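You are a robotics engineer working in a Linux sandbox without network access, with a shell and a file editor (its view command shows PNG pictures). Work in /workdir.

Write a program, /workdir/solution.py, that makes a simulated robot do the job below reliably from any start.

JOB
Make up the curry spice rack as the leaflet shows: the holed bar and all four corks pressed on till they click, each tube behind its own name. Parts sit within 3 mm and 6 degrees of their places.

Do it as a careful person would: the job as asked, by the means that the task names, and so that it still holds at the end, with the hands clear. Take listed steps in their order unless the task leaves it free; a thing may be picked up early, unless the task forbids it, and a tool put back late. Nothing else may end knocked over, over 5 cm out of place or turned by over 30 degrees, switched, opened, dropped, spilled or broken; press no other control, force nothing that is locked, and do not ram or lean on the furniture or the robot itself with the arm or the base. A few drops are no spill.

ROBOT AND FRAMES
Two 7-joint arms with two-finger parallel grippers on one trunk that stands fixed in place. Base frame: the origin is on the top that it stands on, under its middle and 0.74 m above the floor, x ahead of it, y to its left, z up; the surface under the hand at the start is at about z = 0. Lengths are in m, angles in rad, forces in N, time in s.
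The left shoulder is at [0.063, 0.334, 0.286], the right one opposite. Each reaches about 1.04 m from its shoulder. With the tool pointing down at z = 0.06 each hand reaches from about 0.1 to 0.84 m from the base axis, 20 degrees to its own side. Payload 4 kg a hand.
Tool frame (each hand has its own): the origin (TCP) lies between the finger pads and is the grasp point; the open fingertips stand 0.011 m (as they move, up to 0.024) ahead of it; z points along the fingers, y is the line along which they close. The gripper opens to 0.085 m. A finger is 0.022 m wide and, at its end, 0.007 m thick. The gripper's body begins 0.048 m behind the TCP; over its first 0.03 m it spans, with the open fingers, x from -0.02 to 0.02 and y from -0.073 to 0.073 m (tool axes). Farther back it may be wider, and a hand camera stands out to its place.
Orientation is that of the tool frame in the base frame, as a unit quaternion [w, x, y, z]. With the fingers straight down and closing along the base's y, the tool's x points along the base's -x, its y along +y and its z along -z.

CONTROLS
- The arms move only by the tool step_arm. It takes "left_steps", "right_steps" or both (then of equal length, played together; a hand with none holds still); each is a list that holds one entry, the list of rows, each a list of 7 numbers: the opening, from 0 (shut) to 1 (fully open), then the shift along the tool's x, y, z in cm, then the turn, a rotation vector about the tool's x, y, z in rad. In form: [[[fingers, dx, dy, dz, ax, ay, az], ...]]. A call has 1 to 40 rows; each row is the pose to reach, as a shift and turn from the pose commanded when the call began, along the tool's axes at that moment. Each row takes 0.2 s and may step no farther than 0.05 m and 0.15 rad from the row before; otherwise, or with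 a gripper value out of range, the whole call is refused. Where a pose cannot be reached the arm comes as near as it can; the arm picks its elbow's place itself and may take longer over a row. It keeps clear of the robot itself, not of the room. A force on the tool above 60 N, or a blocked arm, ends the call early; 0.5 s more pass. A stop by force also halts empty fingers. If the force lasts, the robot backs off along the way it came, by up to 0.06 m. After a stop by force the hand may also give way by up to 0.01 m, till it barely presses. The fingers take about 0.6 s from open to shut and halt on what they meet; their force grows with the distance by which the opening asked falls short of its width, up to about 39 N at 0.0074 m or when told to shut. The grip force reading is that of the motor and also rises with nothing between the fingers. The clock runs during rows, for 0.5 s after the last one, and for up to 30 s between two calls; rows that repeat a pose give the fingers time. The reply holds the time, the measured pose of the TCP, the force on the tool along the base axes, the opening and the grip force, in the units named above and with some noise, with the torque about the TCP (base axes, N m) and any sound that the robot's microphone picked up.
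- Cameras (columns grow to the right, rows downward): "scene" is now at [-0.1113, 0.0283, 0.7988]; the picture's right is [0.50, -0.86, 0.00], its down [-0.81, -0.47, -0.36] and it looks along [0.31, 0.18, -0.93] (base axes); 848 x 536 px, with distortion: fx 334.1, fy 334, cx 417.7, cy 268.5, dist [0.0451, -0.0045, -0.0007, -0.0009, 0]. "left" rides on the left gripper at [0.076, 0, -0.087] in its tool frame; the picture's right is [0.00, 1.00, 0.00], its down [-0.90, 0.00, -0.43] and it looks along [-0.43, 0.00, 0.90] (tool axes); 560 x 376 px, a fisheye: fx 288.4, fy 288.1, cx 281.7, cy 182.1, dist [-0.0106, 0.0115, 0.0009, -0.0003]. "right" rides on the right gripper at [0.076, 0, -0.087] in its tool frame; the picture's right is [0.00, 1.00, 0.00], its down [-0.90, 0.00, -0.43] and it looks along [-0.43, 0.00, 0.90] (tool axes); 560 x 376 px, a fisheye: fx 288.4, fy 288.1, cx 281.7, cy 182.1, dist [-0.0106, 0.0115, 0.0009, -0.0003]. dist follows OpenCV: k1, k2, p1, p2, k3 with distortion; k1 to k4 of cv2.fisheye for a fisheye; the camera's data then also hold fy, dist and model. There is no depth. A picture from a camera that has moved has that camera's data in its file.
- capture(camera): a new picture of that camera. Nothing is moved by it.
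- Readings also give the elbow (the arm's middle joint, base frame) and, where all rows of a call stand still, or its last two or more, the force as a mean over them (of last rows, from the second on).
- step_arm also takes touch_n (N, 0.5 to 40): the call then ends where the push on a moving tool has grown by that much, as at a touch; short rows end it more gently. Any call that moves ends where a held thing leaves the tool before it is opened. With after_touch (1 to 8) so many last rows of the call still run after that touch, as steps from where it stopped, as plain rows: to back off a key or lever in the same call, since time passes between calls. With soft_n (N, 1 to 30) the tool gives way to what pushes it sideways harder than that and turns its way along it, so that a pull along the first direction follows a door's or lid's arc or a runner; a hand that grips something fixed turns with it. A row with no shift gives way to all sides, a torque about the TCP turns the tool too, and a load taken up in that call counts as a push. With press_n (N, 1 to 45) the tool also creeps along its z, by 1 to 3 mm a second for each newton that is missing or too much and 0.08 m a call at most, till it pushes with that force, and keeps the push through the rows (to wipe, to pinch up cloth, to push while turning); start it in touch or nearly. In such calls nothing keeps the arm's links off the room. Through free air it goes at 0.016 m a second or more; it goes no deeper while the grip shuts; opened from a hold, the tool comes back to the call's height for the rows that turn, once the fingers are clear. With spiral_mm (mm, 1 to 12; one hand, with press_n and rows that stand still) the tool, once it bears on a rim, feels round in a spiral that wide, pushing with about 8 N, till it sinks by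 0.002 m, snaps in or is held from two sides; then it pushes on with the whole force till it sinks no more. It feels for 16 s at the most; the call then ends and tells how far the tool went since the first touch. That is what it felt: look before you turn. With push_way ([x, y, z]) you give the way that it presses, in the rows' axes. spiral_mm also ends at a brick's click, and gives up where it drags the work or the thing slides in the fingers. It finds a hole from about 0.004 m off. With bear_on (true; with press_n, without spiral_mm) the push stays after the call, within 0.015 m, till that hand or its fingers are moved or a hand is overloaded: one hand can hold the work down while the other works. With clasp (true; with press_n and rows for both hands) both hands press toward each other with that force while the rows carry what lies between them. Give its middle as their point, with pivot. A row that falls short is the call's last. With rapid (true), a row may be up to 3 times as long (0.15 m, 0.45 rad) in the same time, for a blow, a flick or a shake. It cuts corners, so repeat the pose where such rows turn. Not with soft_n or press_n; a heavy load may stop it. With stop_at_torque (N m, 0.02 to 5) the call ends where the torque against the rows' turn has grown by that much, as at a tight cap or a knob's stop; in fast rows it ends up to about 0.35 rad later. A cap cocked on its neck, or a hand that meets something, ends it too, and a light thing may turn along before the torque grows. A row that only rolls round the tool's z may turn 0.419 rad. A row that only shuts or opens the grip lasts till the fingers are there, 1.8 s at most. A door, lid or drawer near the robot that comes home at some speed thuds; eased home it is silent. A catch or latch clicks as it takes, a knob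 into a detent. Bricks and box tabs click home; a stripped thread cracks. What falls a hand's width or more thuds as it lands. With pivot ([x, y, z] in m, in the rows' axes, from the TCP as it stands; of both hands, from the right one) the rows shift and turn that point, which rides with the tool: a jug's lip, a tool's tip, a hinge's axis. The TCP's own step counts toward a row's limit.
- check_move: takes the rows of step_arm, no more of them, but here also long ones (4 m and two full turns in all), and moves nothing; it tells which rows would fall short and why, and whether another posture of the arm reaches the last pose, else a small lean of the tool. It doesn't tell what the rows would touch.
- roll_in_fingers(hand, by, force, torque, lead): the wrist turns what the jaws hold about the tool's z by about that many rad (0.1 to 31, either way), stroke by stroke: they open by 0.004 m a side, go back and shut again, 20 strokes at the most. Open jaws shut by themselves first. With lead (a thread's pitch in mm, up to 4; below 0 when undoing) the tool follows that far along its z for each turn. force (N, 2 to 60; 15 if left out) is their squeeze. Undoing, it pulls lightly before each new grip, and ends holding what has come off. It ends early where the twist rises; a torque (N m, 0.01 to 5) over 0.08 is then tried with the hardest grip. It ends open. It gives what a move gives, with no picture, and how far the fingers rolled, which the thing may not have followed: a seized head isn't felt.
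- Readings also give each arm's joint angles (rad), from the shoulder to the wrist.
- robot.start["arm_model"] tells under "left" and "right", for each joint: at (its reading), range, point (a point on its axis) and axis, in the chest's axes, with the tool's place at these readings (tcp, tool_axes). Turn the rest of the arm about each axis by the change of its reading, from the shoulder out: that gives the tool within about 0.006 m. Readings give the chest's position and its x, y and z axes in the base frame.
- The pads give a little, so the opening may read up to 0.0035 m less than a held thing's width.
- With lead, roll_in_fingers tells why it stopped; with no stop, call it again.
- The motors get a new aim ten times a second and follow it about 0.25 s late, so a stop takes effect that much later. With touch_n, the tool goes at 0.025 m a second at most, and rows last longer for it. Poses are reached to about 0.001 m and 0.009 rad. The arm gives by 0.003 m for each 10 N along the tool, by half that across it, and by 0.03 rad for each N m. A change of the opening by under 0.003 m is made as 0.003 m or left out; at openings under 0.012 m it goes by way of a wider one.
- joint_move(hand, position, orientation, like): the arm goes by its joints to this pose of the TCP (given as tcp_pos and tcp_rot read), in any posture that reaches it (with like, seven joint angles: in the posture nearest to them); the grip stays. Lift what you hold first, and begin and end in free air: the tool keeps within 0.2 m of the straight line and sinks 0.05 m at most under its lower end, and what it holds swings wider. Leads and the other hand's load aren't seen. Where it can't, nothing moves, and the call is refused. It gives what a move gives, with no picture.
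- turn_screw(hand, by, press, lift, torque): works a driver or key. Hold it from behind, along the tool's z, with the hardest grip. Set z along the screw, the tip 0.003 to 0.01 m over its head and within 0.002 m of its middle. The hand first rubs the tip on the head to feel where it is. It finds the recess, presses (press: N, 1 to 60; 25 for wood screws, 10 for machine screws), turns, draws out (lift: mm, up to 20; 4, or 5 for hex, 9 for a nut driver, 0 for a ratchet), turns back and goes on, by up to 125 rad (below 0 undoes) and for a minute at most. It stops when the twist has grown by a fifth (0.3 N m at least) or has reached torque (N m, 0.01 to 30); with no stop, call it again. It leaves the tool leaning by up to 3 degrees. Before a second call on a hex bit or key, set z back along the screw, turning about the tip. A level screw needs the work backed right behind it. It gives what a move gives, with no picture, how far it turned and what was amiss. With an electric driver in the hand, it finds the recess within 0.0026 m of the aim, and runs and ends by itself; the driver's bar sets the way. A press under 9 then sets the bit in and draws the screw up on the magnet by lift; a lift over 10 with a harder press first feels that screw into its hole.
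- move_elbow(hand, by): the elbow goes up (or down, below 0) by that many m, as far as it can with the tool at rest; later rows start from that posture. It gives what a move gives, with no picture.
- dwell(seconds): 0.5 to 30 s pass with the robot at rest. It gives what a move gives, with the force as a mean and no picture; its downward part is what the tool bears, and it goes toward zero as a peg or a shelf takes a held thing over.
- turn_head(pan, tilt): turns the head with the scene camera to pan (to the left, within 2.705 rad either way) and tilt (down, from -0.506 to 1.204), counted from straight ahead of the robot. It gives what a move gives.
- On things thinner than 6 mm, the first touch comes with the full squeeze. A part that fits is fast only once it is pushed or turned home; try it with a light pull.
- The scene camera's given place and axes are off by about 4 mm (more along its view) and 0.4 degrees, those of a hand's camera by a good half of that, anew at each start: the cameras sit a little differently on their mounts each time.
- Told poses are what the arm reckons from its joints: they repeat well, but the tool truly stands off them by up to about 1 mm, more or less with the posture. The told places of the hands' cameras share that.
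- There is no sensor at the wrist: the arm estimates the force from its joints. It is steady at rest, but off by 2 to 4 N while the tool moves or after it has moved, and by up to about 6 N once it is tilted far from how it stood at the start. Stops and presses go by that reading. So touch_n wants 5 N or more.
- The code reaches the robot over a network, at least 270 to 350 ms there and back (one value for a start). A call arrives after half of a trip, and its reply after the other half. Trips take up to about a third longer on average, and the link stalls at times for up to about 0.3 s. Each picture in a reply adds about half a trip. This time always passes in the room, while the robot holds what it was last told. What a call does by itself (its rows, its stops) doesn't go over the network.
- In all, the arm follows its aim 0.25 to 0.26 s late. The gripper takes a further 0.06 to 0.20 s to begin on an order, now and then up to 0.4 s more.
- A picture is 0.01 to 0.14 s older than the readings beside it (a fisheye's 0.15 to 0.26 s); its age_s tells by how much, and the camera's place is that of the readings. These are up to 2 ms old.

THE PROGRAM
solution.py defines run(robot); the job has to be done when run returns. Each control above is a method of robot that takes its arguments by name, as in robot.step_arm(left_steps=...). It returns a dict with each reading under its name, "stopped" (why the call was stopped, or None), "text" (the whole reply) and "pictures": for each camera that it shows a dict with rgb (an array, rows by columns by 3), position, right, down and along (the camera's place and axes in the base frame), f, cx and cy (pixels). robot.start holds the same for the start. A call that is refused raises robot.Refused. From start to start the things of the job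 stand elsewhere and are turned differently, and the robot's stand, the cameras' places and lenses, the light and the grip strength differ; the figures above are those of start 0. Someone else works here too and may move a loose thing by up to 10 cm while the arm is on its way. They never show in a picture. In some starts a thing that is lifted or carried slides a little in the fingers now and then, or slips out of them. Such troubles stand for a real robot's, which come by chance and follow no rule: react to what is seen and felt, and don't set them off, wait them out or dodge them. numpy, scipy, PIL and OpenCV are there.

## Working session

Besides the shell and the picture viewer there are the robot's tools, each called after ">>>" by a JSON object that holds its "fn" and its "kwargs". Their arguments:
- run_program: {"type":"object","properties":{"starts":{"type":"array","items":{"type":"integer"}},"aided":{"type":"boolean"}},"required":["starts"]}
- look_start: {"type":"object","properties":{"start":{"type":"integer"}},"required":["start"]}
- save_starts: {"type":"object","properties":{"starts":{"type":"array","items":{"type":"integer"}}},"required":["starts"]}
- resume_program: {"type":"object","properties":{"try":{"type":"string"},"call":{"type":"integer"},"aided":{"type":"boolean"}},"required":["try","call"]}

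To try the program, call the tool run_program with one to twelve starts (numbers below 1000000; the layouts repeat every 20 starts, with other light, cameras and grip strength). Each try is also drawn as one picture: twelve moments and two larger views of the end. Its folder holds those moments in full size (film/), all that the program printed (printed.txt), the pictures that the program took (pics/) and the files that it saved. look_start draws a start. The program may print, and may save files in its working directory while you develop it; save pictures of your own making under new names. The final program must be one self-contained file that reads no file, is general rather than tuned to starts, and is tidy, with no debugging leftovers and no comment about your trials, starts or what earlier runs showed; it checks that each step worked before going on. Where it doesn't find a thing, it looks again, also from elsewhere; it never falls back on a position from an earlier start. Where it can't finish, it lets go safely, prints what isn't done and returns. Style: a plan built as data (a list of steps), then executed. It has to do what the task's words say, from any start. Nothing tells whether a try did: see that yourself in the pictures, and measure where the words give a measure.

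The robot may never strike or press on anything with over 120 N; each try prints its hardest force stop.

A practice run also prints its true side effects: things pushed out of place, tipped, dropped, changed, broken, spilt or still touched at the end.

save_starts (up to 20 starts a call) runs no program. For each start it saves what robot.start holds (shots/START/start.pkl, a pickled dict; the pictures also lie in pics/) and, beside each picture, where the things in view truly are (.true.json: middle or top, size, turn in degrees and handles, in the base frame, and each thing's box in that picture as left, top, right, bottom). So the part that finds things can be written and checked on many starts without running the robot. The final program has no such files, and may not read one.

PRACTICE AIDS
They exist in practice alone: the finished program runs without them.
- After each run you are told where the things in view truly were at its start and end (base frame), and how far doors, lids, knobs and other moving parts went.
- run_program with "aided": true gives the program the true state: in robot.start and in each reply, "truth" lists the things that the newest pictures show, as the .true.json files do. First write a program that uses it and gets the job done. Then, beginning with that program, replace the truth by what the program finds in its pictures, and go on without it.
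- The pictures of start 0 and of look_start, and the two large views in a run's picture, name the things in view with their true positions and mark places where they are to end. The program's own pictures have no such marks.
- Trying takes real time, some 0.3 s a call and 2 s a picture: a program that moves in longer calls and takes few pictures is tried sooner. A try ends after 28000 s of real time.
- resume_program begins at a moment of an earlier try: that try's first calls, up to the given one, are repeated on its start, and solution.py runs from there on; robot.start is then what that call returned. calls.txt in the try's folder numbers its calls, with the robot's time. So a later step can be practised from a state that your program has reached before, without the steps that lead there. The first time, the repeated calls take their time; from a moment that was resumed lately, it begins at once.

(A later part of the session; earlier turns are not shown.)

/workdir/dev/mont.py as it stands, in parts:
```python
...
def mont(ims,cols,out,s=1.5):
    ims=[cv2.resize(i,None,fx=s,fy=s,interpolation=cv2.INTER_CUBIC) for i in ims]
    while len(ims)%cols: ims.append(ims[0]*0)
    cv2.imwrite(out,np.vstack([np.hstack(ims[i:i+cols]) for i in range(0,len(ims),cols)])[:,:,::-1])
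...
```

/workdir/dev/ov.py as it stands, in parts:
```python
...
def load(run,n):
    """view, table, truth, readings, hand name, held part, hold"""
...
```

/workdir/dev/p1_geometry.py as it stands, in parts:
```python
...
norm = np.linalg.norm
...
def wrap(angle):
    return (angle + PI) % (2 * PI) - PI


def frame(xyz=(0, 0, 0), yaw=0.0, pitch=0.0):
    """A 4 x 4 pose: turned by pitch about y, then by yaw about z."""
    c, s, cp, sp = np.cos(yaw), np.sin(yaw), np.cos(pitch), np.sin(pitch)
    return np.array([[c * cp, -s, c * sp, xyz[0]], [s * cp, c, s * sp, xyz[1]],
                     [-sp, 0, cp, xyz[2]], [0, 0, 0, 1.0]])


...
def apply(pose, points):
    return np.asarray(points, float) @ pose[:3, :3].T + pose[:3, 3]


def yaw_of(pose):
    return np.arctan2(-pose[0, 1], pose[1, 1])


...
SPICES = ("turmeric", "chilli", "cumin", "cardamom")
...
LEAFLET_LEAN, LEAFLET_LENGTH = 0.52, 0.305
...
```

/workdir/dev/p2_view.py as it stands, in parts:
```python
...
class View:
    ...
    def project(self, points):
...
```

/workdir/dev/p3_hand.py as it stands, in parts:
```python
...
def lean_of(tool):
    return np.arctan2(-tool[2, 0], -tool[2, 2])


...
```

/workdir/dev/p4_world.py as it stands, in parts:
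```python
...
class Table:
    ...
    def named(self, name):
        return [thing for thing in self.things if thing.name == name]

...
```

```bash
cd /workdir && cat dev/show.py dev/ov.py && ls runs/016_start22/cap1[01]*.pkl && python3 dev/show.py 016_start22 107 110 112 2>&1 | tail -3
```

```text
import sys,pickle,glob
sys.path.append('/workdir/dev')
from mont import *
run=glob.glob(f'/workdir/runs/{sys.argv[1]}*')[0]
ims=[]
for n in sys.argv[2:]:
    last,o=pickle.load(open(f'{run}/cap{int(n):03d}.pkl','rb'))
    name,p=list(o['pictures'].items())[0]
    im=np.ascontiguousarray(p['rgb'] if name=='scene' else p['rgb'][::-1,::-1]).copy()
    if name=='scene' and len(sys.argv)>3: im=cv2.resize(im,(560,376))
    cv2.putText(im,f'{n} {name}',(5,15),0,.5,(255,255,0),1)
    ims.append(im)
n=len(ims)
mont(ims,1 if n==1 else 2 if n<=4 else 3,'/tmp/m.png',2 if n==1 else 1.4 if n<=4 else 1)
import sys,pickle,glob,re
sys.path.append('/workdir/dev');sys.path.append('/workdir')
import solution
from solution import *
from mont import mont
np.set_printoptions(suppress=True,linewidth=200)
class FakeHand:
    def __init__(s,y): s.shoulder=np.array([0.063,y,0.286])
def load(run,n):
    """view, table, truth, readings, hand name, held part, hold"""
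    run=glob.glob(f'/workdir/runs/{run}')[0] if run[0]!='/' else run
    l,o=pickle.load(open(f'{run}/cap{n:03d}.pkl','rb'));h=list(o['pictures'])[0];st=l['state']
    g=None
    if h=='scene':
        v=View(o['pictures'][h]); v.told=shifted(v.told,st['shift'])
    else:
        w,x,y,z=l[h+'_tcp_rot'];T=frame(l[h+'_tcp_pos']);T[:3,:3]=Rotation.from_quat([x,y,z,w]).as_matrix()
        g=Thing('gripper',gripper_shape(l[h+'_gripper_width']),T)
        v=View(o['pictures'][h],st['mounts'][h=='right'],g)
    table=Table([FakeHand(.334),FakeHand(-.334)]);held=None
    for name,local,holder,doubt in st['things']:
        t=Thing(name,KINDS[name].shape,local);t.doubtful=doubt;table.things.append(t)
    for t,(_,_,holder,_) in zip(table.things,st['things']):
        if holder=='hand': t.holder=g;held=t
        elif holder is not None: t.holder=table.things[holder]
    solution.TRUTH[:]=o.get('truth') or []
    return v,table,o.get('truth'),l,h,held,st['hold']
def overlay(v,parts,others=(),s=5,box=None,draw=True):
    m=EdgeMatch(v,parts,others,2);px=v.project(apply(parts[0].pose,m.points))
    im=cv2.resize(v.lens['rgb'],None,fx=s,fy=s,interpolation=cv2.INTER_CUBIC)
    if draw:
      for p,ok in zip(px,m.met()):
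        cv2.circle(im,tuple(((p+.5)*s-.5).round().astype(int).tolist()),1,(0,255,0) if ok else (255,0,255),-1)
    c=(px.min(0)+px.max(0))/2;w,h=box or (100,200)
    im=cv2.getRectSubPix(im,(w*s,h*s),tuple((c*s).round().tolist()))
    return np.ascontiguousarray(im[::-1,::-1])
def true_thing(truth,name,near):
    t=min([x for x in truth if name in x['name'] and 'tin' not in x['name']],key=lambda x:norm(np.subtract(x['centre'],near)))
    th=Thing(name,KINDS[name].shape,frame(yaw=np.radians(t['yaw'])))
    th.local=shifted(th.local,t['centre']-th.middle);return th
runs/016_start22/cap100.pkl
runs/016_start22/cap1001.pkl
runs/016_start22/cap1006.pkl
runs/016_start22/cap1011.pkl
runs/016_start22/cap1016.pkl
runs/016_start22/cap1021.pkl
runs/016_start22/cap103.pkl
runs/016_start22/cap1032.pkl
runs/016_start22/cap1037.pkl
runs/016_start22/cap1040.pkl
runs/016_start22/cap1043.pkl
runs/016_start22/cap1049.pkl
runs/016_start22/cap1051.pkl
runs/016_start22/cap1058.pkl
runs/016_start22/cap106.pkl
runs/016_start22/cap1060.pkl
runs/016_start22/cap1065.pkl
runs/016_start22/cap1070.pkl
runs/016_start22/cap1075.pkl
runs/016_start22/cap1080.pkl
runs/016_start22/cap1085.pkl
runs/016_start22/cap109.pkl
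runs/016_start22/cap1090.pkl
runs/016_start22/cap1095.pkl
runs/016_start22/cap1101.pkl
runs/016_start22/cap1103.pkl
runs/016_start22/cap1108.pkl
runs/016_start22/cap1113.pkl
runs/016_start22/cap1118.pkl
runs/016_start22/cap112.pkl
runs/016_start22/cap1123.pkl
runs/016_start22/cap1128.pkl
runs/016_start22/cap1133.pkl
runs/016_start22/cap1138.pkl
runs/016_start22/cap1149.pkl
runs/016_start22/cap1154.pkl
runs/016_start22/cap1157.pkl
runs/016_start22/cap1160.pkl
runs/016_start22/cap1166.pkl
runs/016_start22/cap1168.pkl
runs/016_start22/cap1175.pkl
runs/016_start22/cap1177.pkl
runs/016_start22/cap1182.pkl
runs/016_start22/cap1187.pkl
runs/016_start22/cap1192.pkl
runs/016_start22/cap1197.pkl
    last,o=pickle.load(open(f'{run}/cap{int(n):03d}.pkl','rb'))
                       ~~~~^^^^^^^^^^^^^^^^^^^^^^^^^^^^^^^^^^^
FileNotFoundError: [Errno 2] No such file or directory: '/workdir/runs/016_start22/cap107.pkl'
```

```bash
cd /workdir && cat dev/p2_view.py
```

```text
# ---------------------------------------------------------------- pictures

def sample(image, pixels, outside=0.0):
    """The image's values at pixel places, an array that ends in (column, row)."""
    flat = np.clip(pixels, -9, 9999).astype(np.float32).reshape(-1, 2)
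    padded = np.resize(flat, (len(flat) // 1024 + 1, 1024, 2))
    values = cv2.remap(image, padded, None, cv2.INTER_LINEAR, borderValue=(outside,) * 4)
    values = values.reshape(-1, *image.shape[2:])[:len(flat)]
    return values.reshape(pixels.shape[:-1] + image.shape[2:])


def ramp(values, zero, one):
    return np.clip((values - zero) / (one - zero), 0, 1)


def colour_maps(rgb):
    """For each colour, how well each pixel has it. The blue table top is the reference."""
    red, green, blue = np.moveaxis(np.log(rgb + 8), -1, 0)
    warmth, tint, light = red - blue, green - (red + blue) / 2, green
    lit = (rgb[..., 2] > 50) & (abs(tint) < 0.12)
    table = lit & (warmth < np.percentile(warmth[lit], 10) + 0.18)
    warmth, tint, light = (v - np.median(v[table]) for v in (warmth, tint, light))
    wooden = ramp(warmth, 0.45, 0.80)
    white = ramp(light, 0.35, 0.60) * ramp(warmth, 0.85, 0.65)
    brown = wooden * ramp(light, 0.25, -0.05) * ramp(abs(tint - 0.1 * warmth), 0.40, 0.28)
    return {
        "table": ramp(warmth, 0.32, 0.18) * ramp(light, -1.8, -1.3),
        "pine": wooden * ramp(light, -0.35, 0.0) * ramp(abs(tint), 0.40, 0.25),
        "brown": brown,
        "shade": ramp(light, -0.9, -1.5),
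        "pale": ramp(warmth, 0.14, 0.26) * ramp(warmth, 0.85, 0.65) * ramp(light, -0.7, -0.4),
        "white": white,
        "dim": 1 - white,
        "turmeric": wooden * ramp(tint, 0.10, 0.25) * ramp(light, -0.45, -0.15)
        * ramp(tint - 0.38 * warmth, 0.04, -0.04),
        "chilli": ramp(warmth, 0.4, 0.7) * ramp(tint, -0.05, -0.18),
        "spice": np.maximum(wooden, ramp(tint, 0.10, 0.22)),
        "cumin": brown,
        "cardamom": ramp(tint, 0.10, 0.22) * ramp(tint - 0.33 * warmth, -0.05, 0.05)}


class View:
    """A picture with its camera. mount corrects the camera's told pose."""

    def __init__(self, picture, mount=np.eye(4), gripper=None):
        self.lens, self.mount, self.gripper = picture, mount, gripper
        self.told = frame(picture["position"])
        self.told[:3, :3] = np.column_stack([picture[k] for k in ("right", "down", "along")])
        self.rgb = cv2.GaussianBlur(np.asarray(picture["rgb"], np.float32), (0, 0), 0.6)
        self.colours = colour_maps(self.rgb)

    @property
    def eye(self):
        return (self.told @ self.mount)[:3, 3]

    def project(self, points):
        x, y, z = np.moveaxis(apply(inv(self.told @ self.mount), points), -1, 0)
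        k = self.lens["dist"]
        if self.lens["model"] == "fisheye":
            radius = np.hypot(x, y) + 1e-12
            angle = np.arctan2(radius, z)
            scale = angle * np.polyval([k[3], k[2], k[1], k[0], 1], angle ** 2) / radius
            u, v = x * scale, y * scale
        else:
            x, y = x / np.maximum(z, 0.01), y / np.maximum(z, 0.01)
            r2 = np.minimum(x * x + y * y, 4)
            scale = np.polyval([k[4], k[1], k[0], 1], r2)
            u = x * scale + 2 * k[2] * x * y + k[3] * (r2 + 2 * x * x)
            v = y * scale + 2 * k[3] * x * y + k[2] * (r2 + 2 * y * y)
        return np.stack([self.lens["f"] * u + self.lens["cx"],
                         self.lens["fy"] * v + self.lens["cy"]], -1)

    def shows(self, points, things=(), owner=None):
        """Which points lie in the picture with no thing or finger before them."""
        pixels = self.project(points)
        size = np.array(self.rgb.shape[1::-1])
        shown = ((pixels > 4) & (pixels < size - 5)).all(1)
        shown &= norm(pixels - size / 2, axis=1) < 0.44 * norm(size)
        for thing in list(things) + ([self.gripper] if self.gripper else []):
            grown = -0.0009 if thing is owner else 0.0012
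            shown[shown] = ~thing.hides(self.eye, points[shown], grown)
        return shown

    def covered(self, things):
        """A mask of the pixels that the things or the gripper take up."""
        height, width = self.rgb.shape[:2]
        mask = np.ones((height, width), np.uint8)
        cv2.circle(mask, (width // 2, height // 2), int(0.44 * np.hypot(width, height)), 0, -1)
        for thing in list(things) + ([self.gripper] if self.gripper else []):
            for hull in thing.hulls():
                hull = hull[hull[:, 2] < self.eye[2]]
                if len(hull):
                    pixels = np.clip(self.project(hull), -9999, 9999).round().astype(np.int32)
                    cv2.fillConvexPoly(mask, cv2.convexHull(pixels), 1)
        return cv2.dilate(mask, np.ones((3, 3))) > 0

    def visible_edges(self, parts, others):
        found = []
        for part in parts:
            points, directions = part.edges(self.eye)
            shown = self.shows(points, set(parts) | set(others), part)
            found.append((points[shown], directions[shown]))
        return [np.vstack(column) for column in zip(*found)]


class EdgeMatch:
    """Pairs the edges of a thing (the first part) with the picture's, within reach pixels."""

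    def __init__(self, view, parts, others, reach):
        self.view, self.root = view, parts[0]
        points, directions = view.visible_edges(parts, others)
        self.points = apply(inv(self.root.pose), points)
        self.slack = 0.8 + 0.0002 * view.lens["f"] / norm(points - view.eye, axis=1)
        pixels = view.project(points)
        along = view.project(points + 1e-4 * directions) - pixels
        along /= norm(along, axis=1, keepdims=True) + 1e-12
        self.across = along[:, ::-1] * (1, -1)
        steps = np.arange(-reach - 1, reach + 1.01, 0.5)
        lines = pixels[:, None] + steps[:, None] * self.across[:, None]
        profile = sum(sample(view.rgb, lines + k * along[:, None]) for k in (-1, 0, 1)) / 3
        slope = norm(profile[:, 2:] - profile[:, :-2], axis=2)
        before, here, after, steps = slope[:, :-2], slope[:, 1:-1], slope[:, 2:], steps[2:-2]
        peaks = here * ((here >= before) & (here > after))
        best = (np.sqrt(peaks) * np.exp(-(steps / reach) ** 2)).argmax(1)
        at = np.arange(len(best)), best
        bend = np.minimum(before[at] - 2 * here[at] + after[at], -1e-6)
        offset = steps[best] + np.clip(0.25 * (before[at] - after[at]) / bend, -0.5, 0.5)
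        self.pixels = pixels + offset[:, None] * self.across
        self.weights = ramp(peaks[at], 4, 14)

    def errors(self):
        pixels = self.view.project(apply(self.root.pose, self.points))
        return ((pixels - self.pixels) * self.across).sum(1)

    def residuals(self, scale):
        """The errors, bent so that their squares add up to a Cauchy loss."""
        errors = self.errors()
        return np.sign(errors) * scale * np.sqrt(self.weights * np.log1p((errors / scale) ** 2))

    def met(self):
        """Which of the edge points lie on an edge of the picture."""
        return (abs(self.errors()) < self.slack) & (self.weights > 0)


def spots_of(parts):
    """The coloured points of a thing (the first part) and of what sits on it, by colour."""
    spots = {}
    for part in parts:
        for colour, points in part.shape.spots.items():
            if part is parts[0] or colour not in ("table", "shade"):
                spots.setdefault(colour, []).append(apply(part.pose, points))
    return {colour: np.vstack(points) for colour, points in spots.items()}


def search(view, parts, others, area, turns, count=1):
    """The poses in an area (low and high corner) where the colours suit a thing best.

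    Gives (score, pose) pairs, the best first; turns count from the thing's present yaw.
    """
    root = parts[0]
    home = root.local
    cell = float(np.clip(view.eye[2] / 250, 0.0015, 0.003))
    spots = {colour: points - (*home[:2, 3], 0) for colour, points in spots_of(parts).items()}
    pad = int(max(norm(points[:, :2], axis=1).max() for points in spots.values()) / cell) + 2
    low, high = np.array(area, float)
    nx, ny = ((high - low) / cell).astype(int) + 1
    ground = np.zeros((nx + 2 * pad, ny + 2 * pad, 3))
    ground[..., :2] = low + (np.moveaxis(np.indices(ground.shape[:2]), 0, -1) - pad) * cell
    covered = view.covered(others)

    @lru_cache(maxsize=None)
    def pixels(z):
        return view.project(ground + (0, 0, z))

    @lru_cache(maxsize=None)
    def layer(colour, z):
        unseen = 0.75 if colour in ("table", "dim") else 0.3
        return sample(np.where(covered, np.float32(unseen), view.colours[colour]),
                      pixels(z), unseen)

    scores = []
    for turn in turns:
        score = np.zeros((nx, ny), np.float32)
        for colour, points in spots.items():
            turned = apply(frame(yaw=turn), points)
            cells = (turned[:, :2] / cell).round().astype(int) + pad
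            total = sum(layer(colour, round(z, 3))[i:i + nx, j:j + ny]
                        for (i, j), z in zip(cells, turned[:, 2]))
            score += min(len(points), 8) * np.log(0.1 + 0.9 * total / len(points))
        scores.append(cv2.blur(np.exp(score / sum(min(len(p), 8) for p in spots.values())), (3, 3)))
    scores = np.array(scores)
    places = ground[pad:-pad, pad:-pad]
    found = []
    for _ in range(count):
        k, i, j = np.unravel_index(scores.argmax(), scores.shape)
        near = norm(places - places[i, j], axis=2) < 0.024
        middle = places[near & (scores[k] >= scores[k, i, j] - 0.02)].mean(0)
        found.append((scores[k, i, j],
                      nudged(home, (*(middle[:2] - home[:2, 3]), 0, 0, 0, turns[k]))))
        scores[:, near] = 0
    return found


def fit(views, parts, others, freedom, pivot=None, reaches=(6, 4, 3, 2)):
    """Moves a thing (the first part) till its edges lie on those in the pictures.

    freedom tells how far it may well be off: three shifts, and three turns about the
    pivot, in its holder's axes. Gives the share of its edges that are met.
    """
    root, freedom = parts[0], np.array(freedom, float)
    start, free = root.local, freedom > 0
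    pivot = root.middle if pivot is None else pivot
    state = np.zeros(free.sum())

    def residuals(values):
        move = np.zeros(6)
        move[free] = values * freedom[free]
        root.local = about(pivot, twist(move)) @ start
        return np.concatenate([match.residuals(reach / 4) for match in matches] + [values])

    for reach in reaches:
        matches = [EdgeMatch(view, parts, others, reach) for view in views]
        if sum(len(match.points) for match in matches) < 16:
            return 0.0
        state = least_squares(residuals, state, method="lm", ftol=1e-4, max_nfev=100).x
        residuals(state)
    return np.concatenate([match.met() for match in matches]).mean()


def fit_mount(sightings, parts, others):
    """How a hand camera truly sits, from where its views show one thing; and the worst match."""
    root = parts[0]
    start, state = root.local, np.zeros(9)
    spread = np.array([0.003] * 3 + [0.005] * 3 + [0.02, 0.02, 0.1])

    def residuals(values):
        *mount, x, y, yaw = values * spread
        root.local = nudged(start, (x, y, 0, 0, 0, yaw))
        for view in sightings:
            view.mount = twist(mount)
        return np.concatenate([match.residuals(scale) for match in matches] + [values])

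    matches = []
    for view, pose in sightings.items():
        root.local = pose
        matches.append(EdgeMatch(view, parts, others, 3))
    for scale in (3.0, 1.0, 0.5, 0.5):
        state = least_squares(residuals, state, method="lm", ftol=1e-5).x
        residuals(state)
        matches = [EdgeMatch(view, parts, others, 2) for view in sightings]
    return twist((state * spread)[:6]), min(match.met().mean() for match in matches)


class Cloud:
    """For the cells of a box round a place: how well all views agree that a part is there."""

    def __init__(self, views, part, colour, others, place):
        self.part, self.random = part, np.random.default_rng(0)
        self.middle = apply(inv(part.pose), part.middle)
        self.inside, self.outside = (self.skin(by) - self.middle for by in (-0.002, 0.004))
        half = norm(self.outside, axis=1).max() + 0.09
        self.cell, self.low = half / 60, np.array([place[0] - half, place[1] - half, -0.005])
        cells = np.indices((120, 120, int(0.17 / self.cell)))
        places = self.low + self.cell * np.moveaxis(cells, 0, -1)
        self.values = np.zeros(places.shape[:3])
        self.values[1:-1, 1:-1, 2:-1] = 1
        for view in views:
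            suits = np.maximum(view.colours[colour], 0.7 * (1 - view.colours["table"]))
            suits = np.where(view.covered(others), 0.7 * suits, suits)
            suits[view.covered([])] = 0.7
            self.values *= sample(cv2.blur(suits, (3, 3)), view.project(places), 0.7)

    def skin(self, grown):
        """Points that far outside the part's solids."""
        points = []
        for prism in self.part.shape.solids:
            ring, outward = outline(prism, 0.007)
            count = int((prism.z1 - prism.z0) / 0.025) + 2
            points += [ring + grown * outward + (0, 0, z)
                       for z in np.linspace(prism.z0 - grown, prism.z1 + grown, count)]
        return np.vstack(points)

    def scores(self, places, turns):
        def mean(points):
            spots = np.swapaxes(turns @ points.T, 1, 2) + (places - self.low)[:, None]
            cells = np.clip((spots / self.cell).round(), 0, np.subtract(self.values.shape, 1))
            return self.values[tuple(np.moveaxis(cells.astype(int), -1, 0))].mean(1)

        return mean(self.inside) - 0.5 * mean(self.outside)

    def guesses(self, count, rest=None):
        """Likely poses of the part, by random climbs: as it may rest on the table, or any."""
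        weights = self.values.ravel() ** 4 + 1e-12
        seeds = self.random.choice(len(weights), 160 * count, p=weights / weights.sum())
        places = self.low + self.cell * np.column_stack(np.unravel_index(seeds, self.values.shape))
        turns = np.tile(np.eye(3), (len(places), 1, 1))
        shifts, spins = np.ones(3), np.ones(3)
        if rest is not None:
            lying = Thing("", self.part.shape, rest)
            places[:, 2] = lying.middle[2] - np.vstack(lying.hulls(0.001))[:, 2].min()
            turns, shifts, spins = turns @ rest[:3, :3], np.array([1, 1, 0]), np.array([0, 0, 1])

        def turned(spread):
            vectors = self.random.normal(0, spread, places.shape) * spins
            return Rotation.from_rotvec(vectors).as_matrix() @ turns

        turns = turned(3.0)
        scores = self.scores(places, turns)
        for size, kept in zip(np.geomspace(1, 0.06, 60), np.geomspace(len(places), count, 60)):
            new_places = places + self.random.normal(0, 4 * self.cell * size, places.shape) * shifts
            new_turns = turned(0.5 * size)
            new_scores = self.scores(new_places, new_turns)
            better = new_scores > scores
            for old, new in ((places, new_places), (turns, new_turns), (scores, new_scores)):
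                old[better] = new[better]
            best = np.argsort(-scores)[:round(kept)]
            places, turns, scores = places[best], turns[best], scores[best]
        for score, place, turn in zip(scores, places, turns):
            yield score, twist(np.append(place, turn_of(turn))) @ frame(-self.middle)
```

```bash
cd /workdir && ls runs/016_start22/cap[0-3][0-9][0-9].pkl | sed 's/.*cap//;s/.pkl//' | tr '\n' ' '; python3 dev/show.py 016_start22 106 112 340 343; grep -nE -A16 "^def tube_shape|^TUBES" dev/p1_geometry.py | head -60; grep -n "TUBE_RADIUS.*=" dev/p1_geometry.py | head -3
```

```text
006 007 010 013 016 019 022 026 029 032 035 038 041 046 047 050 052 059 061 066 069 078 081 083 093 097 100 103 106 109 112 128 133 136 139 158 163 166 169 188 193 196 199 211 215 218 221 224 227 230 247 251 254 257 275 280 283 286 305 310 313 316 333 337 340 343 351 353 360 362 367 372 377 382 387 392 395 398 130:TUBES = {spice: Shape(
131-    [disc(0, TUBE_RADIUS, 0, SPICE_HEIGHT, 0.001, 0.0016, 0.002)], [],
132-    {spice: [(0, 0, z) for z in (0.008, 0.02, 0.03, 0.04, 0.05, SPICE_HEIGHT)]},
133-    [disc(0, TUBE_RADIUS, SPICE_HEIGHT, TUBE_HEIGHT, 0, 0.0005, -0.001)]) for spice in SPICES + ("spice",)}
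134-CORK = Shape(
135-    [disc(0, CAP_RADIUS, PLUG_HEIGHT, CORK_HEIGHT, 0.0003, 0.0023),
136-     disc(0, PLUG_RADIUS, 0, PLUG_HEIGHT, 0.0013)], [],
137-    {"brown": circle(0.008, 0.020) + circle(0.003, 0.020, 3), "table": circle(0.024, 0.016, 12)})
138-TIN = Shape(
139-    [disc(0, 0.047, 0, 0.120)], [],
140-    {"white": circle(0.033, 0.120), "pale": circle(0.035, 0.030) + circle(0.035, 0.075),
141-     "table": [(x, y, z) for x, y, z in circle(0.060, 0, 16) if x < -0.03]})
142-# The leaflet is a sheet in its y-z plane that leans back by LEAFLET_LEAN.
143-LEAFLET = Shape(
144-    [Prism(0.004, 0, 0.004, 0.212, 0, 0, LEAFLET_LENGTH)], [],
145-    {"white": grid((0,), np.linspace(-0.2, 0.2, 7), 0.008)
146-     + [(0, y, z) for y in (-0.202, 0.202) for z in (0.08, 0.16, 0.24)],
107:TUBE_RADIUS, CAP_RADIUS, PLUG_RADIUS = 0.0125, 0.0144, 0.0103
```

View /tmp/m.png

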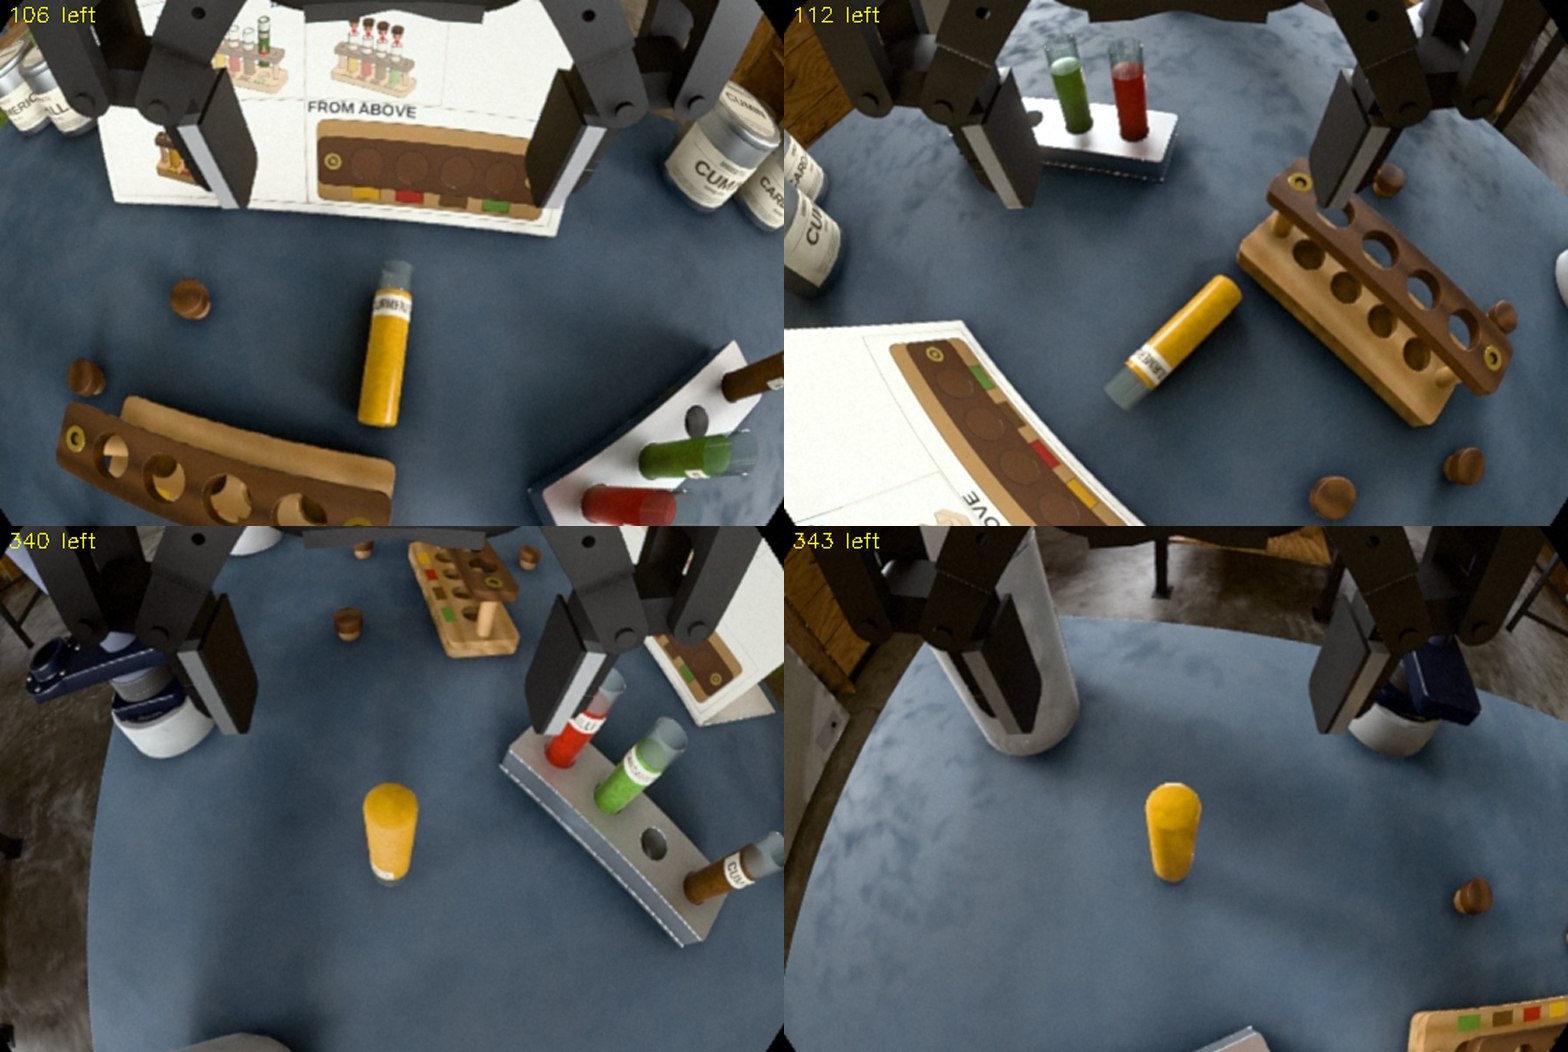

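```bash
cd /workdir && cat > /tmp/y.py <<'E'
import pickle,glob,sys
import numpy as np
for r in sorted(glob.glob('/workdir/runs/011*')+glob.glob('/workdir/runs/010*')+glob.glob('/workdir/runs/009*')):
    fs=sorted(glob.glob(r+'/cap*.pkl'),key=lambda f:int(f.split('cap')[-1][:-4]))
    if not fs: continue
    out=[]
    for f in (fs[0],fs[-1]):
        l,o=pickle.load(open(f,'rb'));T=o.get('truth') or []
        ref=[t for t in T if ('rack' if f==fs[-1] else 'block') in t['name'] or (f==fs[0] and 'stand' in t['name'])]
        if not ref: out.append([t['name'] for t in T][:30]); continue
        out.append((ref[0]['yaw'],[int((t['yaw']-ref[0]['yaw']+180)%360-180) for t in T if 'tube' in t['name']]))
    print(r[-12:],out)
E
python3 /tmp/y.py
```

```text
/009_start20 [['spice rack', 'turmeric tube', 'chilli tube', 'cumin tube', 'cardamom tube', 'holed bar', 'cork stopper', 'cork stopper', 'cork stopper', 'cork stopper'], (-80.0, [0, 0, 0, -36])]
/009_start21 [['spice rack', 'turmeric tube', 'chilli tube', 'cumin tube', 'cardamom tube', 'holed bar', 'cork stopper', 'cork stopper', 'cork stopper', 'cork stopper'], (140.0, [0, 120, 120, 120])]
/009_start22 [['spice rack', 'turmeric tube', 'chilli tube', 'cumin tube', 'cardamom tube', 'holed bar', 'cork stopper', 'cork stopper', 'cork stopper', 'cork stopper'], (-89.0, [1, 0, 0, 0])]
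/009_start23 [['spice rack', 'turmeric tube', 'chilli tube', 'cumin tube', 'cardamom tube', 'holed bar', 'cork stopper', 'cork stopper', 'cork stopper', 'cork stopper'], (113.0, [0, 1, 0, 0])]
/009_start25 [['spice rack', 'turmeric tube', 'chilli tube', 'cumin tube', 'cardamom tube', 'holed bar', 'cork stopper', 'cork stopper', 'cork stopper', 'cork stopper'], (-47.0, [0, -78, -78, -78])]
/009_start26 [['spice rack', 'turmeric tube', 'chilli tube', 'cumin tube', 'cardamom tube', 'holed bar', 'cork stopper', 'cork stopper', 'cork stopper', 'cork stopper'], (37.0, [-1, 0, -1, 0])]
/009_start28 [['spice rack', 'turmeric tube', 'chilli tube', 'cumin tube', 'cardamom tube', 'holed bar', 'cork stopper', 'cork stopper', 'cork stopper', 'cork stopper'], (-163.0, [0, 0, -6, 78])]
s/009_start6 [['spice rack', 'turmeric tube', 'chilli tube', 'cumin tube', 'cardamom tube', 'holed bar', 'cork stopper', 'cork stopper', 'cork stopper', 'cork stopper'], (37.0, [0, 0, 11, 10])]
s/010_start1 [['spice rack', 'turmeric tube', 'chilli tube', 'cumin tube', 'cardamom tube', 'holed bar', 'cork stopper', 'cork stopper', 'cork stopper', 'cork stopper'], (140.0, [6, 0, 0, 9])]
s/010_start4 [['spice rack', 'turmeric tube', 'chilli tube', 'cumin tube', 'cardamom tube', 'holed bar', 'cork stopper', 'cork stopper', 'cork stopper', 'cork stopper'], (-96.0, [0, -1, 1, -6])]
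s/010_start9 [['spice rack', 'turmeric tube', 'chilli tube', 'cumin tube', 'cardamom tube', 'holed bar', 'cork stopper', 'cork stopper', 'cork stopper', 'cork stopper'], (-84.0, [-6, -5, -1, -1])]
s/011_start0 [['spice rack', 'turmeric tube', 'chilli tube', 'cumin tube', 'cardamom tube', 'holed bar', 'cork stopper', 'cork stopper', 'cork stopper', 'cork stopper'], (-80.0, [1, 0, -180, 0])]
s/011_start2 [['spice rack', 'turmeric tube', 'chilli tube', 'cumin tube', 'cardamom tube', 'holed bar', 'cork stopper', 'cork stopper', 'cork stopper', 'cork stopper'], (-90.0, [1, 0, 0, 0])]
s/011_start3 [['spice rack', 'turmeric tube', 'chilli tube', 'cumin tube', 'cardamom tube', 'holed bar', 'cork stopper', 'cork stopper', 'cork stopper', 'cork stopper'], (114.0, [0, 0, -1, 1])]
s/011_start4 [['spice rack', 'turmeric tube', 'chilli tube', 'cumin tube', 'cardamom tube', 'holed bar', 'cork stopper', 'cork stopper', 'cork stopper', 'cork stopper'], (-96.0, [0, 0, 0, -1])]
s/011_start5 [['spice rack', 'turmeric tube', 'chilli tube', 'cumin tube', 'cardamom tube', 'holed bar', 'cork stopper', 'cork stopper', 'cork stopper', 'cork stopper'], (-47.0, [5, -6, 7, 1])]
s/011_start6 [['spice rack', 'turmeric tube', 'chilli tube', 'cumin tube', 'cardamom tube', 'holed bar', 'cork stopper', 'cork stopper', 'cork stopper', 'cork stopper'], (37.0, [0, -1, 7, -5])]
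s/011_start7 [['spice rack', 'turmeric tube', 'chilli tube', 'cumin tube', 'cardamom tube', 'holed bar', 'cork stopper', 'cork stopper', 'cork stopper', 'cork stopper'], (-82.0, [1, 1, -1, 9])]
s/011_start8 [['spice rack', 'turmeric tube', 'chilli tube', 'cumin tube', 'cardamom tube', 'holed bar', 'cork stopper', 'cork stopper', 'cork stopper', 'cork stopper'], (-163.0, [0, 9, -10, -1])]
s/011_start9 [['spice rack', 'turmeric tube', 'chilli tube', 'cumin tube', 'cardamom tube', 'holed bar', 'cork stopper', 'cork stopper', 'cork stopper', 'cork stopper'], (-85.0, [1, 1, 0, 0])]
```

```bash
cd /workdir && cat > /tmp/y.py <<'E'
import sys; sys.path.append('/workdir/dev')
from ov import *
for r in sorted(glob.glob('/workdir/runs/011*')+glob.glob('/workdir/runs/010*')):
    fs=sorted(glob.glob(r+'/cap*.pkl'),key=lambda f:int(f.split('cap')[-1][:-4]))
    seen={};fin={};first={}
    for f in fs:
        l,o=pickle.load(open(f,'rb'));T=o.get('truth') or [];st=l.get('state')
        if not st: continue
        h=list(o['pictures'])[0]
        for t in T:
            if 'tube' in t['name']: fin[t['name'][:-5]]=t['yaw']; first.setdefault(t['name'][:-5],t['yaw'])
            if 'rack' in t['name']: ry=t['yaw']
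        for name,local,holder,d in st['things']:
            if holder=='hand' and name in SPICES and h!='scene':
                w,x,y,z=l[h+'_tcp_rot'];P=frame(l[h+'_tcp_pos']);P[:3,:3]=Rotation.from_quat([x,y,z,w]).as_matrix()
                t=[t for t in T if name+' tube' in t['name']]
                if t: seen.setdefault(name,[round(np.degrees(wrap(yaw_of(P)-yaw_of(P@local)))),round(lean_of(P),2),l[h+'_gripper_width']]).append(round(np.degrees(wrap(np.radians(t[0]['yaw'])-yaw_of(P@local)))))
    for k,v in seen.items(): print(r[-10:],k,v[:7],'final',round((fin[k]-ry+180)%360-180))
E
python3 /tmp/y.py | sed 's/np.float64//'
```

```text
010_start1 turmeric [0, (-0.0), 0.0249, 6, 6] final 6
010_start1 chilli [0, (-0.0), 0.0249, 0, 0] final 0
010_start1 cumin [0, (0.0), 0.0249, 0, 0] final 0
010_start1 cardamom [0, (0.0), 0.0249, 5, 5] final 9
010_start4 turmeric [-180, (-0.0), 0.0248, 0, 0] final 0
010_start4 chilli [0, (-0.0), 0.0248, -1, -1] final -1
010_start4 cumin [-180, (0.0), 0.0248, 0, 0] final 1
010_start4 cardamom [0, (0.0), 0.0248, -1, -1] final -6
010_start9 turmeric [-180, (0.01), 0.0248, -6, -6] final -6
010_start9 chilli [0, (-0.01), 0.0248, -6, -5] final -5
010_start9 cumin [-180, (0.0), 0.0248, 0, 0] final -1
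010_start9 cardamom [-180, (0.01), 0.0248, 1, 1] final -1
011_start0 turmeric [-180, (0.34), 0.0248, 0, 0] final 1
011_start0 chilli [0, (-0.17), 0.0248, 0, 0] final 0
011_start0 cumin [-30, (0.17), 0.0248, 0, 0] final -180
011_start0 cardamom [0, (-0.01), 0.0248, 0, 0] final 0
011_start2 turmeric [0, (-0.0), 0.0248, 0, 0] final 1
011_start2 chilli [-180, (-0.0), 0.0248, 0, 0] final 0
011_start2 cumin [0, (-0.0), 0.0248, 0, 0] final 0
011_start2 cardamom [0, (0.0), 0.0248, 0, 0, 0, 0] final 0
011_start3 turmeric [30, (0.01), 0.025, 0, 0] final 0
011_start3 chilli [0, (0.0), 0.025, 0, 0] final 0
011_start3 cumin [30, (0.0), 0.025, 1, 1, 1] final -1
011_start3 cardamom [0, (0.16), 0.025, 0, 1] final 1
011_start4 turmeric [-180, (0.0), 0.0248, 0, 0] final 0
011_start4 chilli [0, (0.0), 0.0248, 0, 1] final 0
011_start4 cumin [-180, (-0.0), 0.0248, 0, 0, 0, 0] final 0
011_start4 cardamom [0, (0.0), 0.0248, -1, -1] final -1
011_start5 turmeric [-180, (0.0), 0.0248, 6, 5] final 5
011_start5 chilli [0, (0.0), 0.0248, 0, -1] final -6
011_start5 cumin [-180, (-0.0), 0.0248, 8, 7, 7] final 7
011_start5 cardamom [-180, (0.0), 0.0248, 0, 0, 1] final 1
011_start6 turmeric [-180, (-0.01), 0.0248, 0, 0] final 0
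011_start6 chilli [180, (-0.0), 0.0248, 0, 0] final -1
011_start6 cumin [-180, (-0.0), 0.0248, 7, 7] final 7
011_start6 cardamom [-180, (0.01), 0.0248, 1, 0] final -5
011_start7 turmeric [-180, (-0.17), 0.0248, 0, 0] final 1
011_start7 chilli [-180, (0.0), 0.0248, 0, 0] final 1
011_start7 cumin [-150, (0.51), 0.0248, -4, -4] final -1
011_start7 cardamom [-180, (-0.0), 0.0248, 9, 8] final 9
011_start8 turmeric [0, (0.0), 0.0248, 0, 0] final 0
011_start8 chilli [0, (-0.0), 0.0248, 9, 8] final 9
011_start8 cumin [0, (0.0), 0.0245, -10, -11] final -10
011_start8 cardamom [0, (-0.0), 0.0248, 0, -1] final -1
011_start9 turmeric [-180, (-0.0), 0.0248, 1, 1] final 1
011_start9 chilli [0, (-0.0), 0.0248, 0, 0] final 1
011_start9 cumin [-180, (-0.0), 0.0248, -1, -1] final 0
011_start9 cardamom [-180, (-0.0), 0.0248, 0, -1] final 0
```

```bash
cd /workdir && ls . shots | head -60; python3 - <<'E'
import json,glob
f=sorted(glob.glob('shots/0/pics/*scene.true.json'))[0]
d=json.load(open(f)); print(json.dumps(d)[:1800])
E
cat > /tmp/l.py <<'E'
import sys; sys.path.append('/workdir/dev')
from ov import *
best=[]
for r in sorted(glob.glob('/workdir/runs/016*')+glob.glob('/workdir/runs/015*')):
    for f in sorted(glob.glob(r+'/cap[0-4][0-9][0-9].pkl')):
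        n=int(f.split('cap')[-1][:-4])
        l,o=pickle.load(open(f,'rb'));h=list(o['pictures'])[0]
        if h=='scene': continue
        L=[x[1] for x in l['state']['things'] if x[0]=='leaflet']
        if not L: continue
        c=apply(L[0],(0,0,.17));p=o['pictures'][h];d=c-p['position']
        best.append((d@p['along']/norm(d),r,n))
best.sort(reverse=True);print(best[:4])
ims=[]
for _,r,n in best[:2]:
    v,t,*_=load(r,n);L=t.named('leaflet')[0]
    Y,Z=np.meshgrid(np.linspace(.215,-.215,860),np.linspace(LEAFLET_LENGTH,0,int(LEAFLET_LENGTH*2000)))
    P=apply(L.pose,np.stack([0*Y,Y,Z],-1).reshape(-1,3)).reshape(*Y.shape,3)
    ims.append(cv2.remap(v.lens['rgb'],v.project(P).astype(np.float32),None,cv2.INTER_CUBIC))
mont(ims,2,'/tmp/m.png',1)
E
python3 /tmp/l.py
```

```text
.:
dev
pics
runs
shots
solution.py
start0

shots:
0
1
2
3
4
5
6
7
8
9
{"time_s": 0.0, "things": [{"name": "spice rack", "centre": [0.104, 0.158, 0.04], "size": [0.2, 0.074, 0.08], "yaw": -80.0, "tilt": 0, "foot_top_z": [0.0, 0.08], "box": [372, 265, 457, 319]}, {"name": "turmeric tube", "centre": [0.156, -0.136, 0.063], "size": [0.025, 0.025, 0.115], "yaw": -116.0, "tilt": 0, "foot_top_z": [0.005, 0.12], "box": [529, 317, 556, 338]}, {"name": "chilli tube", "centre": [0.203, -0.043, 0.063], "size": [0.025, 0.025, 0.115], "yaw": -116.0, "tilt": 0, "foot_top_z": [0.005, 0.12], "box": [501, 278, 523, 301]}, {"name": "cumin tube", "centre": [0.133, -0.183, 0.063], "size": [0.025, 0.025, 0.115], "yaw": -116.0, "tilt": 0, "foot_top_z": [0.005, 0.12], "box": [545, 338, 574, 358]}, {"name": "cardamom tube", "centre": [0.18, -0.09, 0.063], "size": [0.025, 0.025, 0.115], "yaw": -116.0, "tilt": 0, "foot_top_z": [0.005, 0.12], "box": [515, 297, 539, 319]}, {"name": "holed bar", "centre": [0.241, 0.369, 0.006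], "size": [0.2, 0.044, 0.012], "yaw": 168.0, "tilt": 0, "foot_top_z": [0.0, 0.012], "box": [348, 185, 403, 241]}, {"name": "cork stopper", "centre": [0.197, 0.167, 0.013], "size": [0.029, 0.029, 0.026], "yaw": -166.0, "tilt": 0, "foot_top_z": [0.0, 0.026], "box": [423, 252, 435, 265]}, {"name": "cork stopper", "centre": [0.288, 0.159, 0.013], "size": [0.029, 0.029, 0.026], "yaw": -63.0, "tilt": 0, "foot_top_z": [0.0, 0.026], "box": [443, 226, 455, 239]}, {"name": "cork stopper", "centre": [0.204, 0.074, 0.013], "size": [0.029, 0.029, 0.026], "yaw": -134.0, "tilt": 0, "foot_top_z": [0.0, 0.026], "box": [457, 267, 469, 279]}, {"name": "cork stopper", "centre": [0.286, 0.235, 0.013], "size": [0.029, 0.029, 0.026], "yaw": -91.0, "tilt": 0, "foot_top_z": [0.0, 0.026], "box": [418, 215, 429, 226]}, {"name": "chilli storage tin", "centre": [0.504, 0.53,
[(np.float64(0.8087479763609874), '/workdir/runs/016_start26', 10), (np.float64(0.798000325925724), '/workdir/runs/016_start26', 126), (np.float64(0.7771220452249269), '/workdir/runs/016_start26', 41), (np.float64(0.7763037027439056), '/workdir/runs/016_start23', 10)]
```

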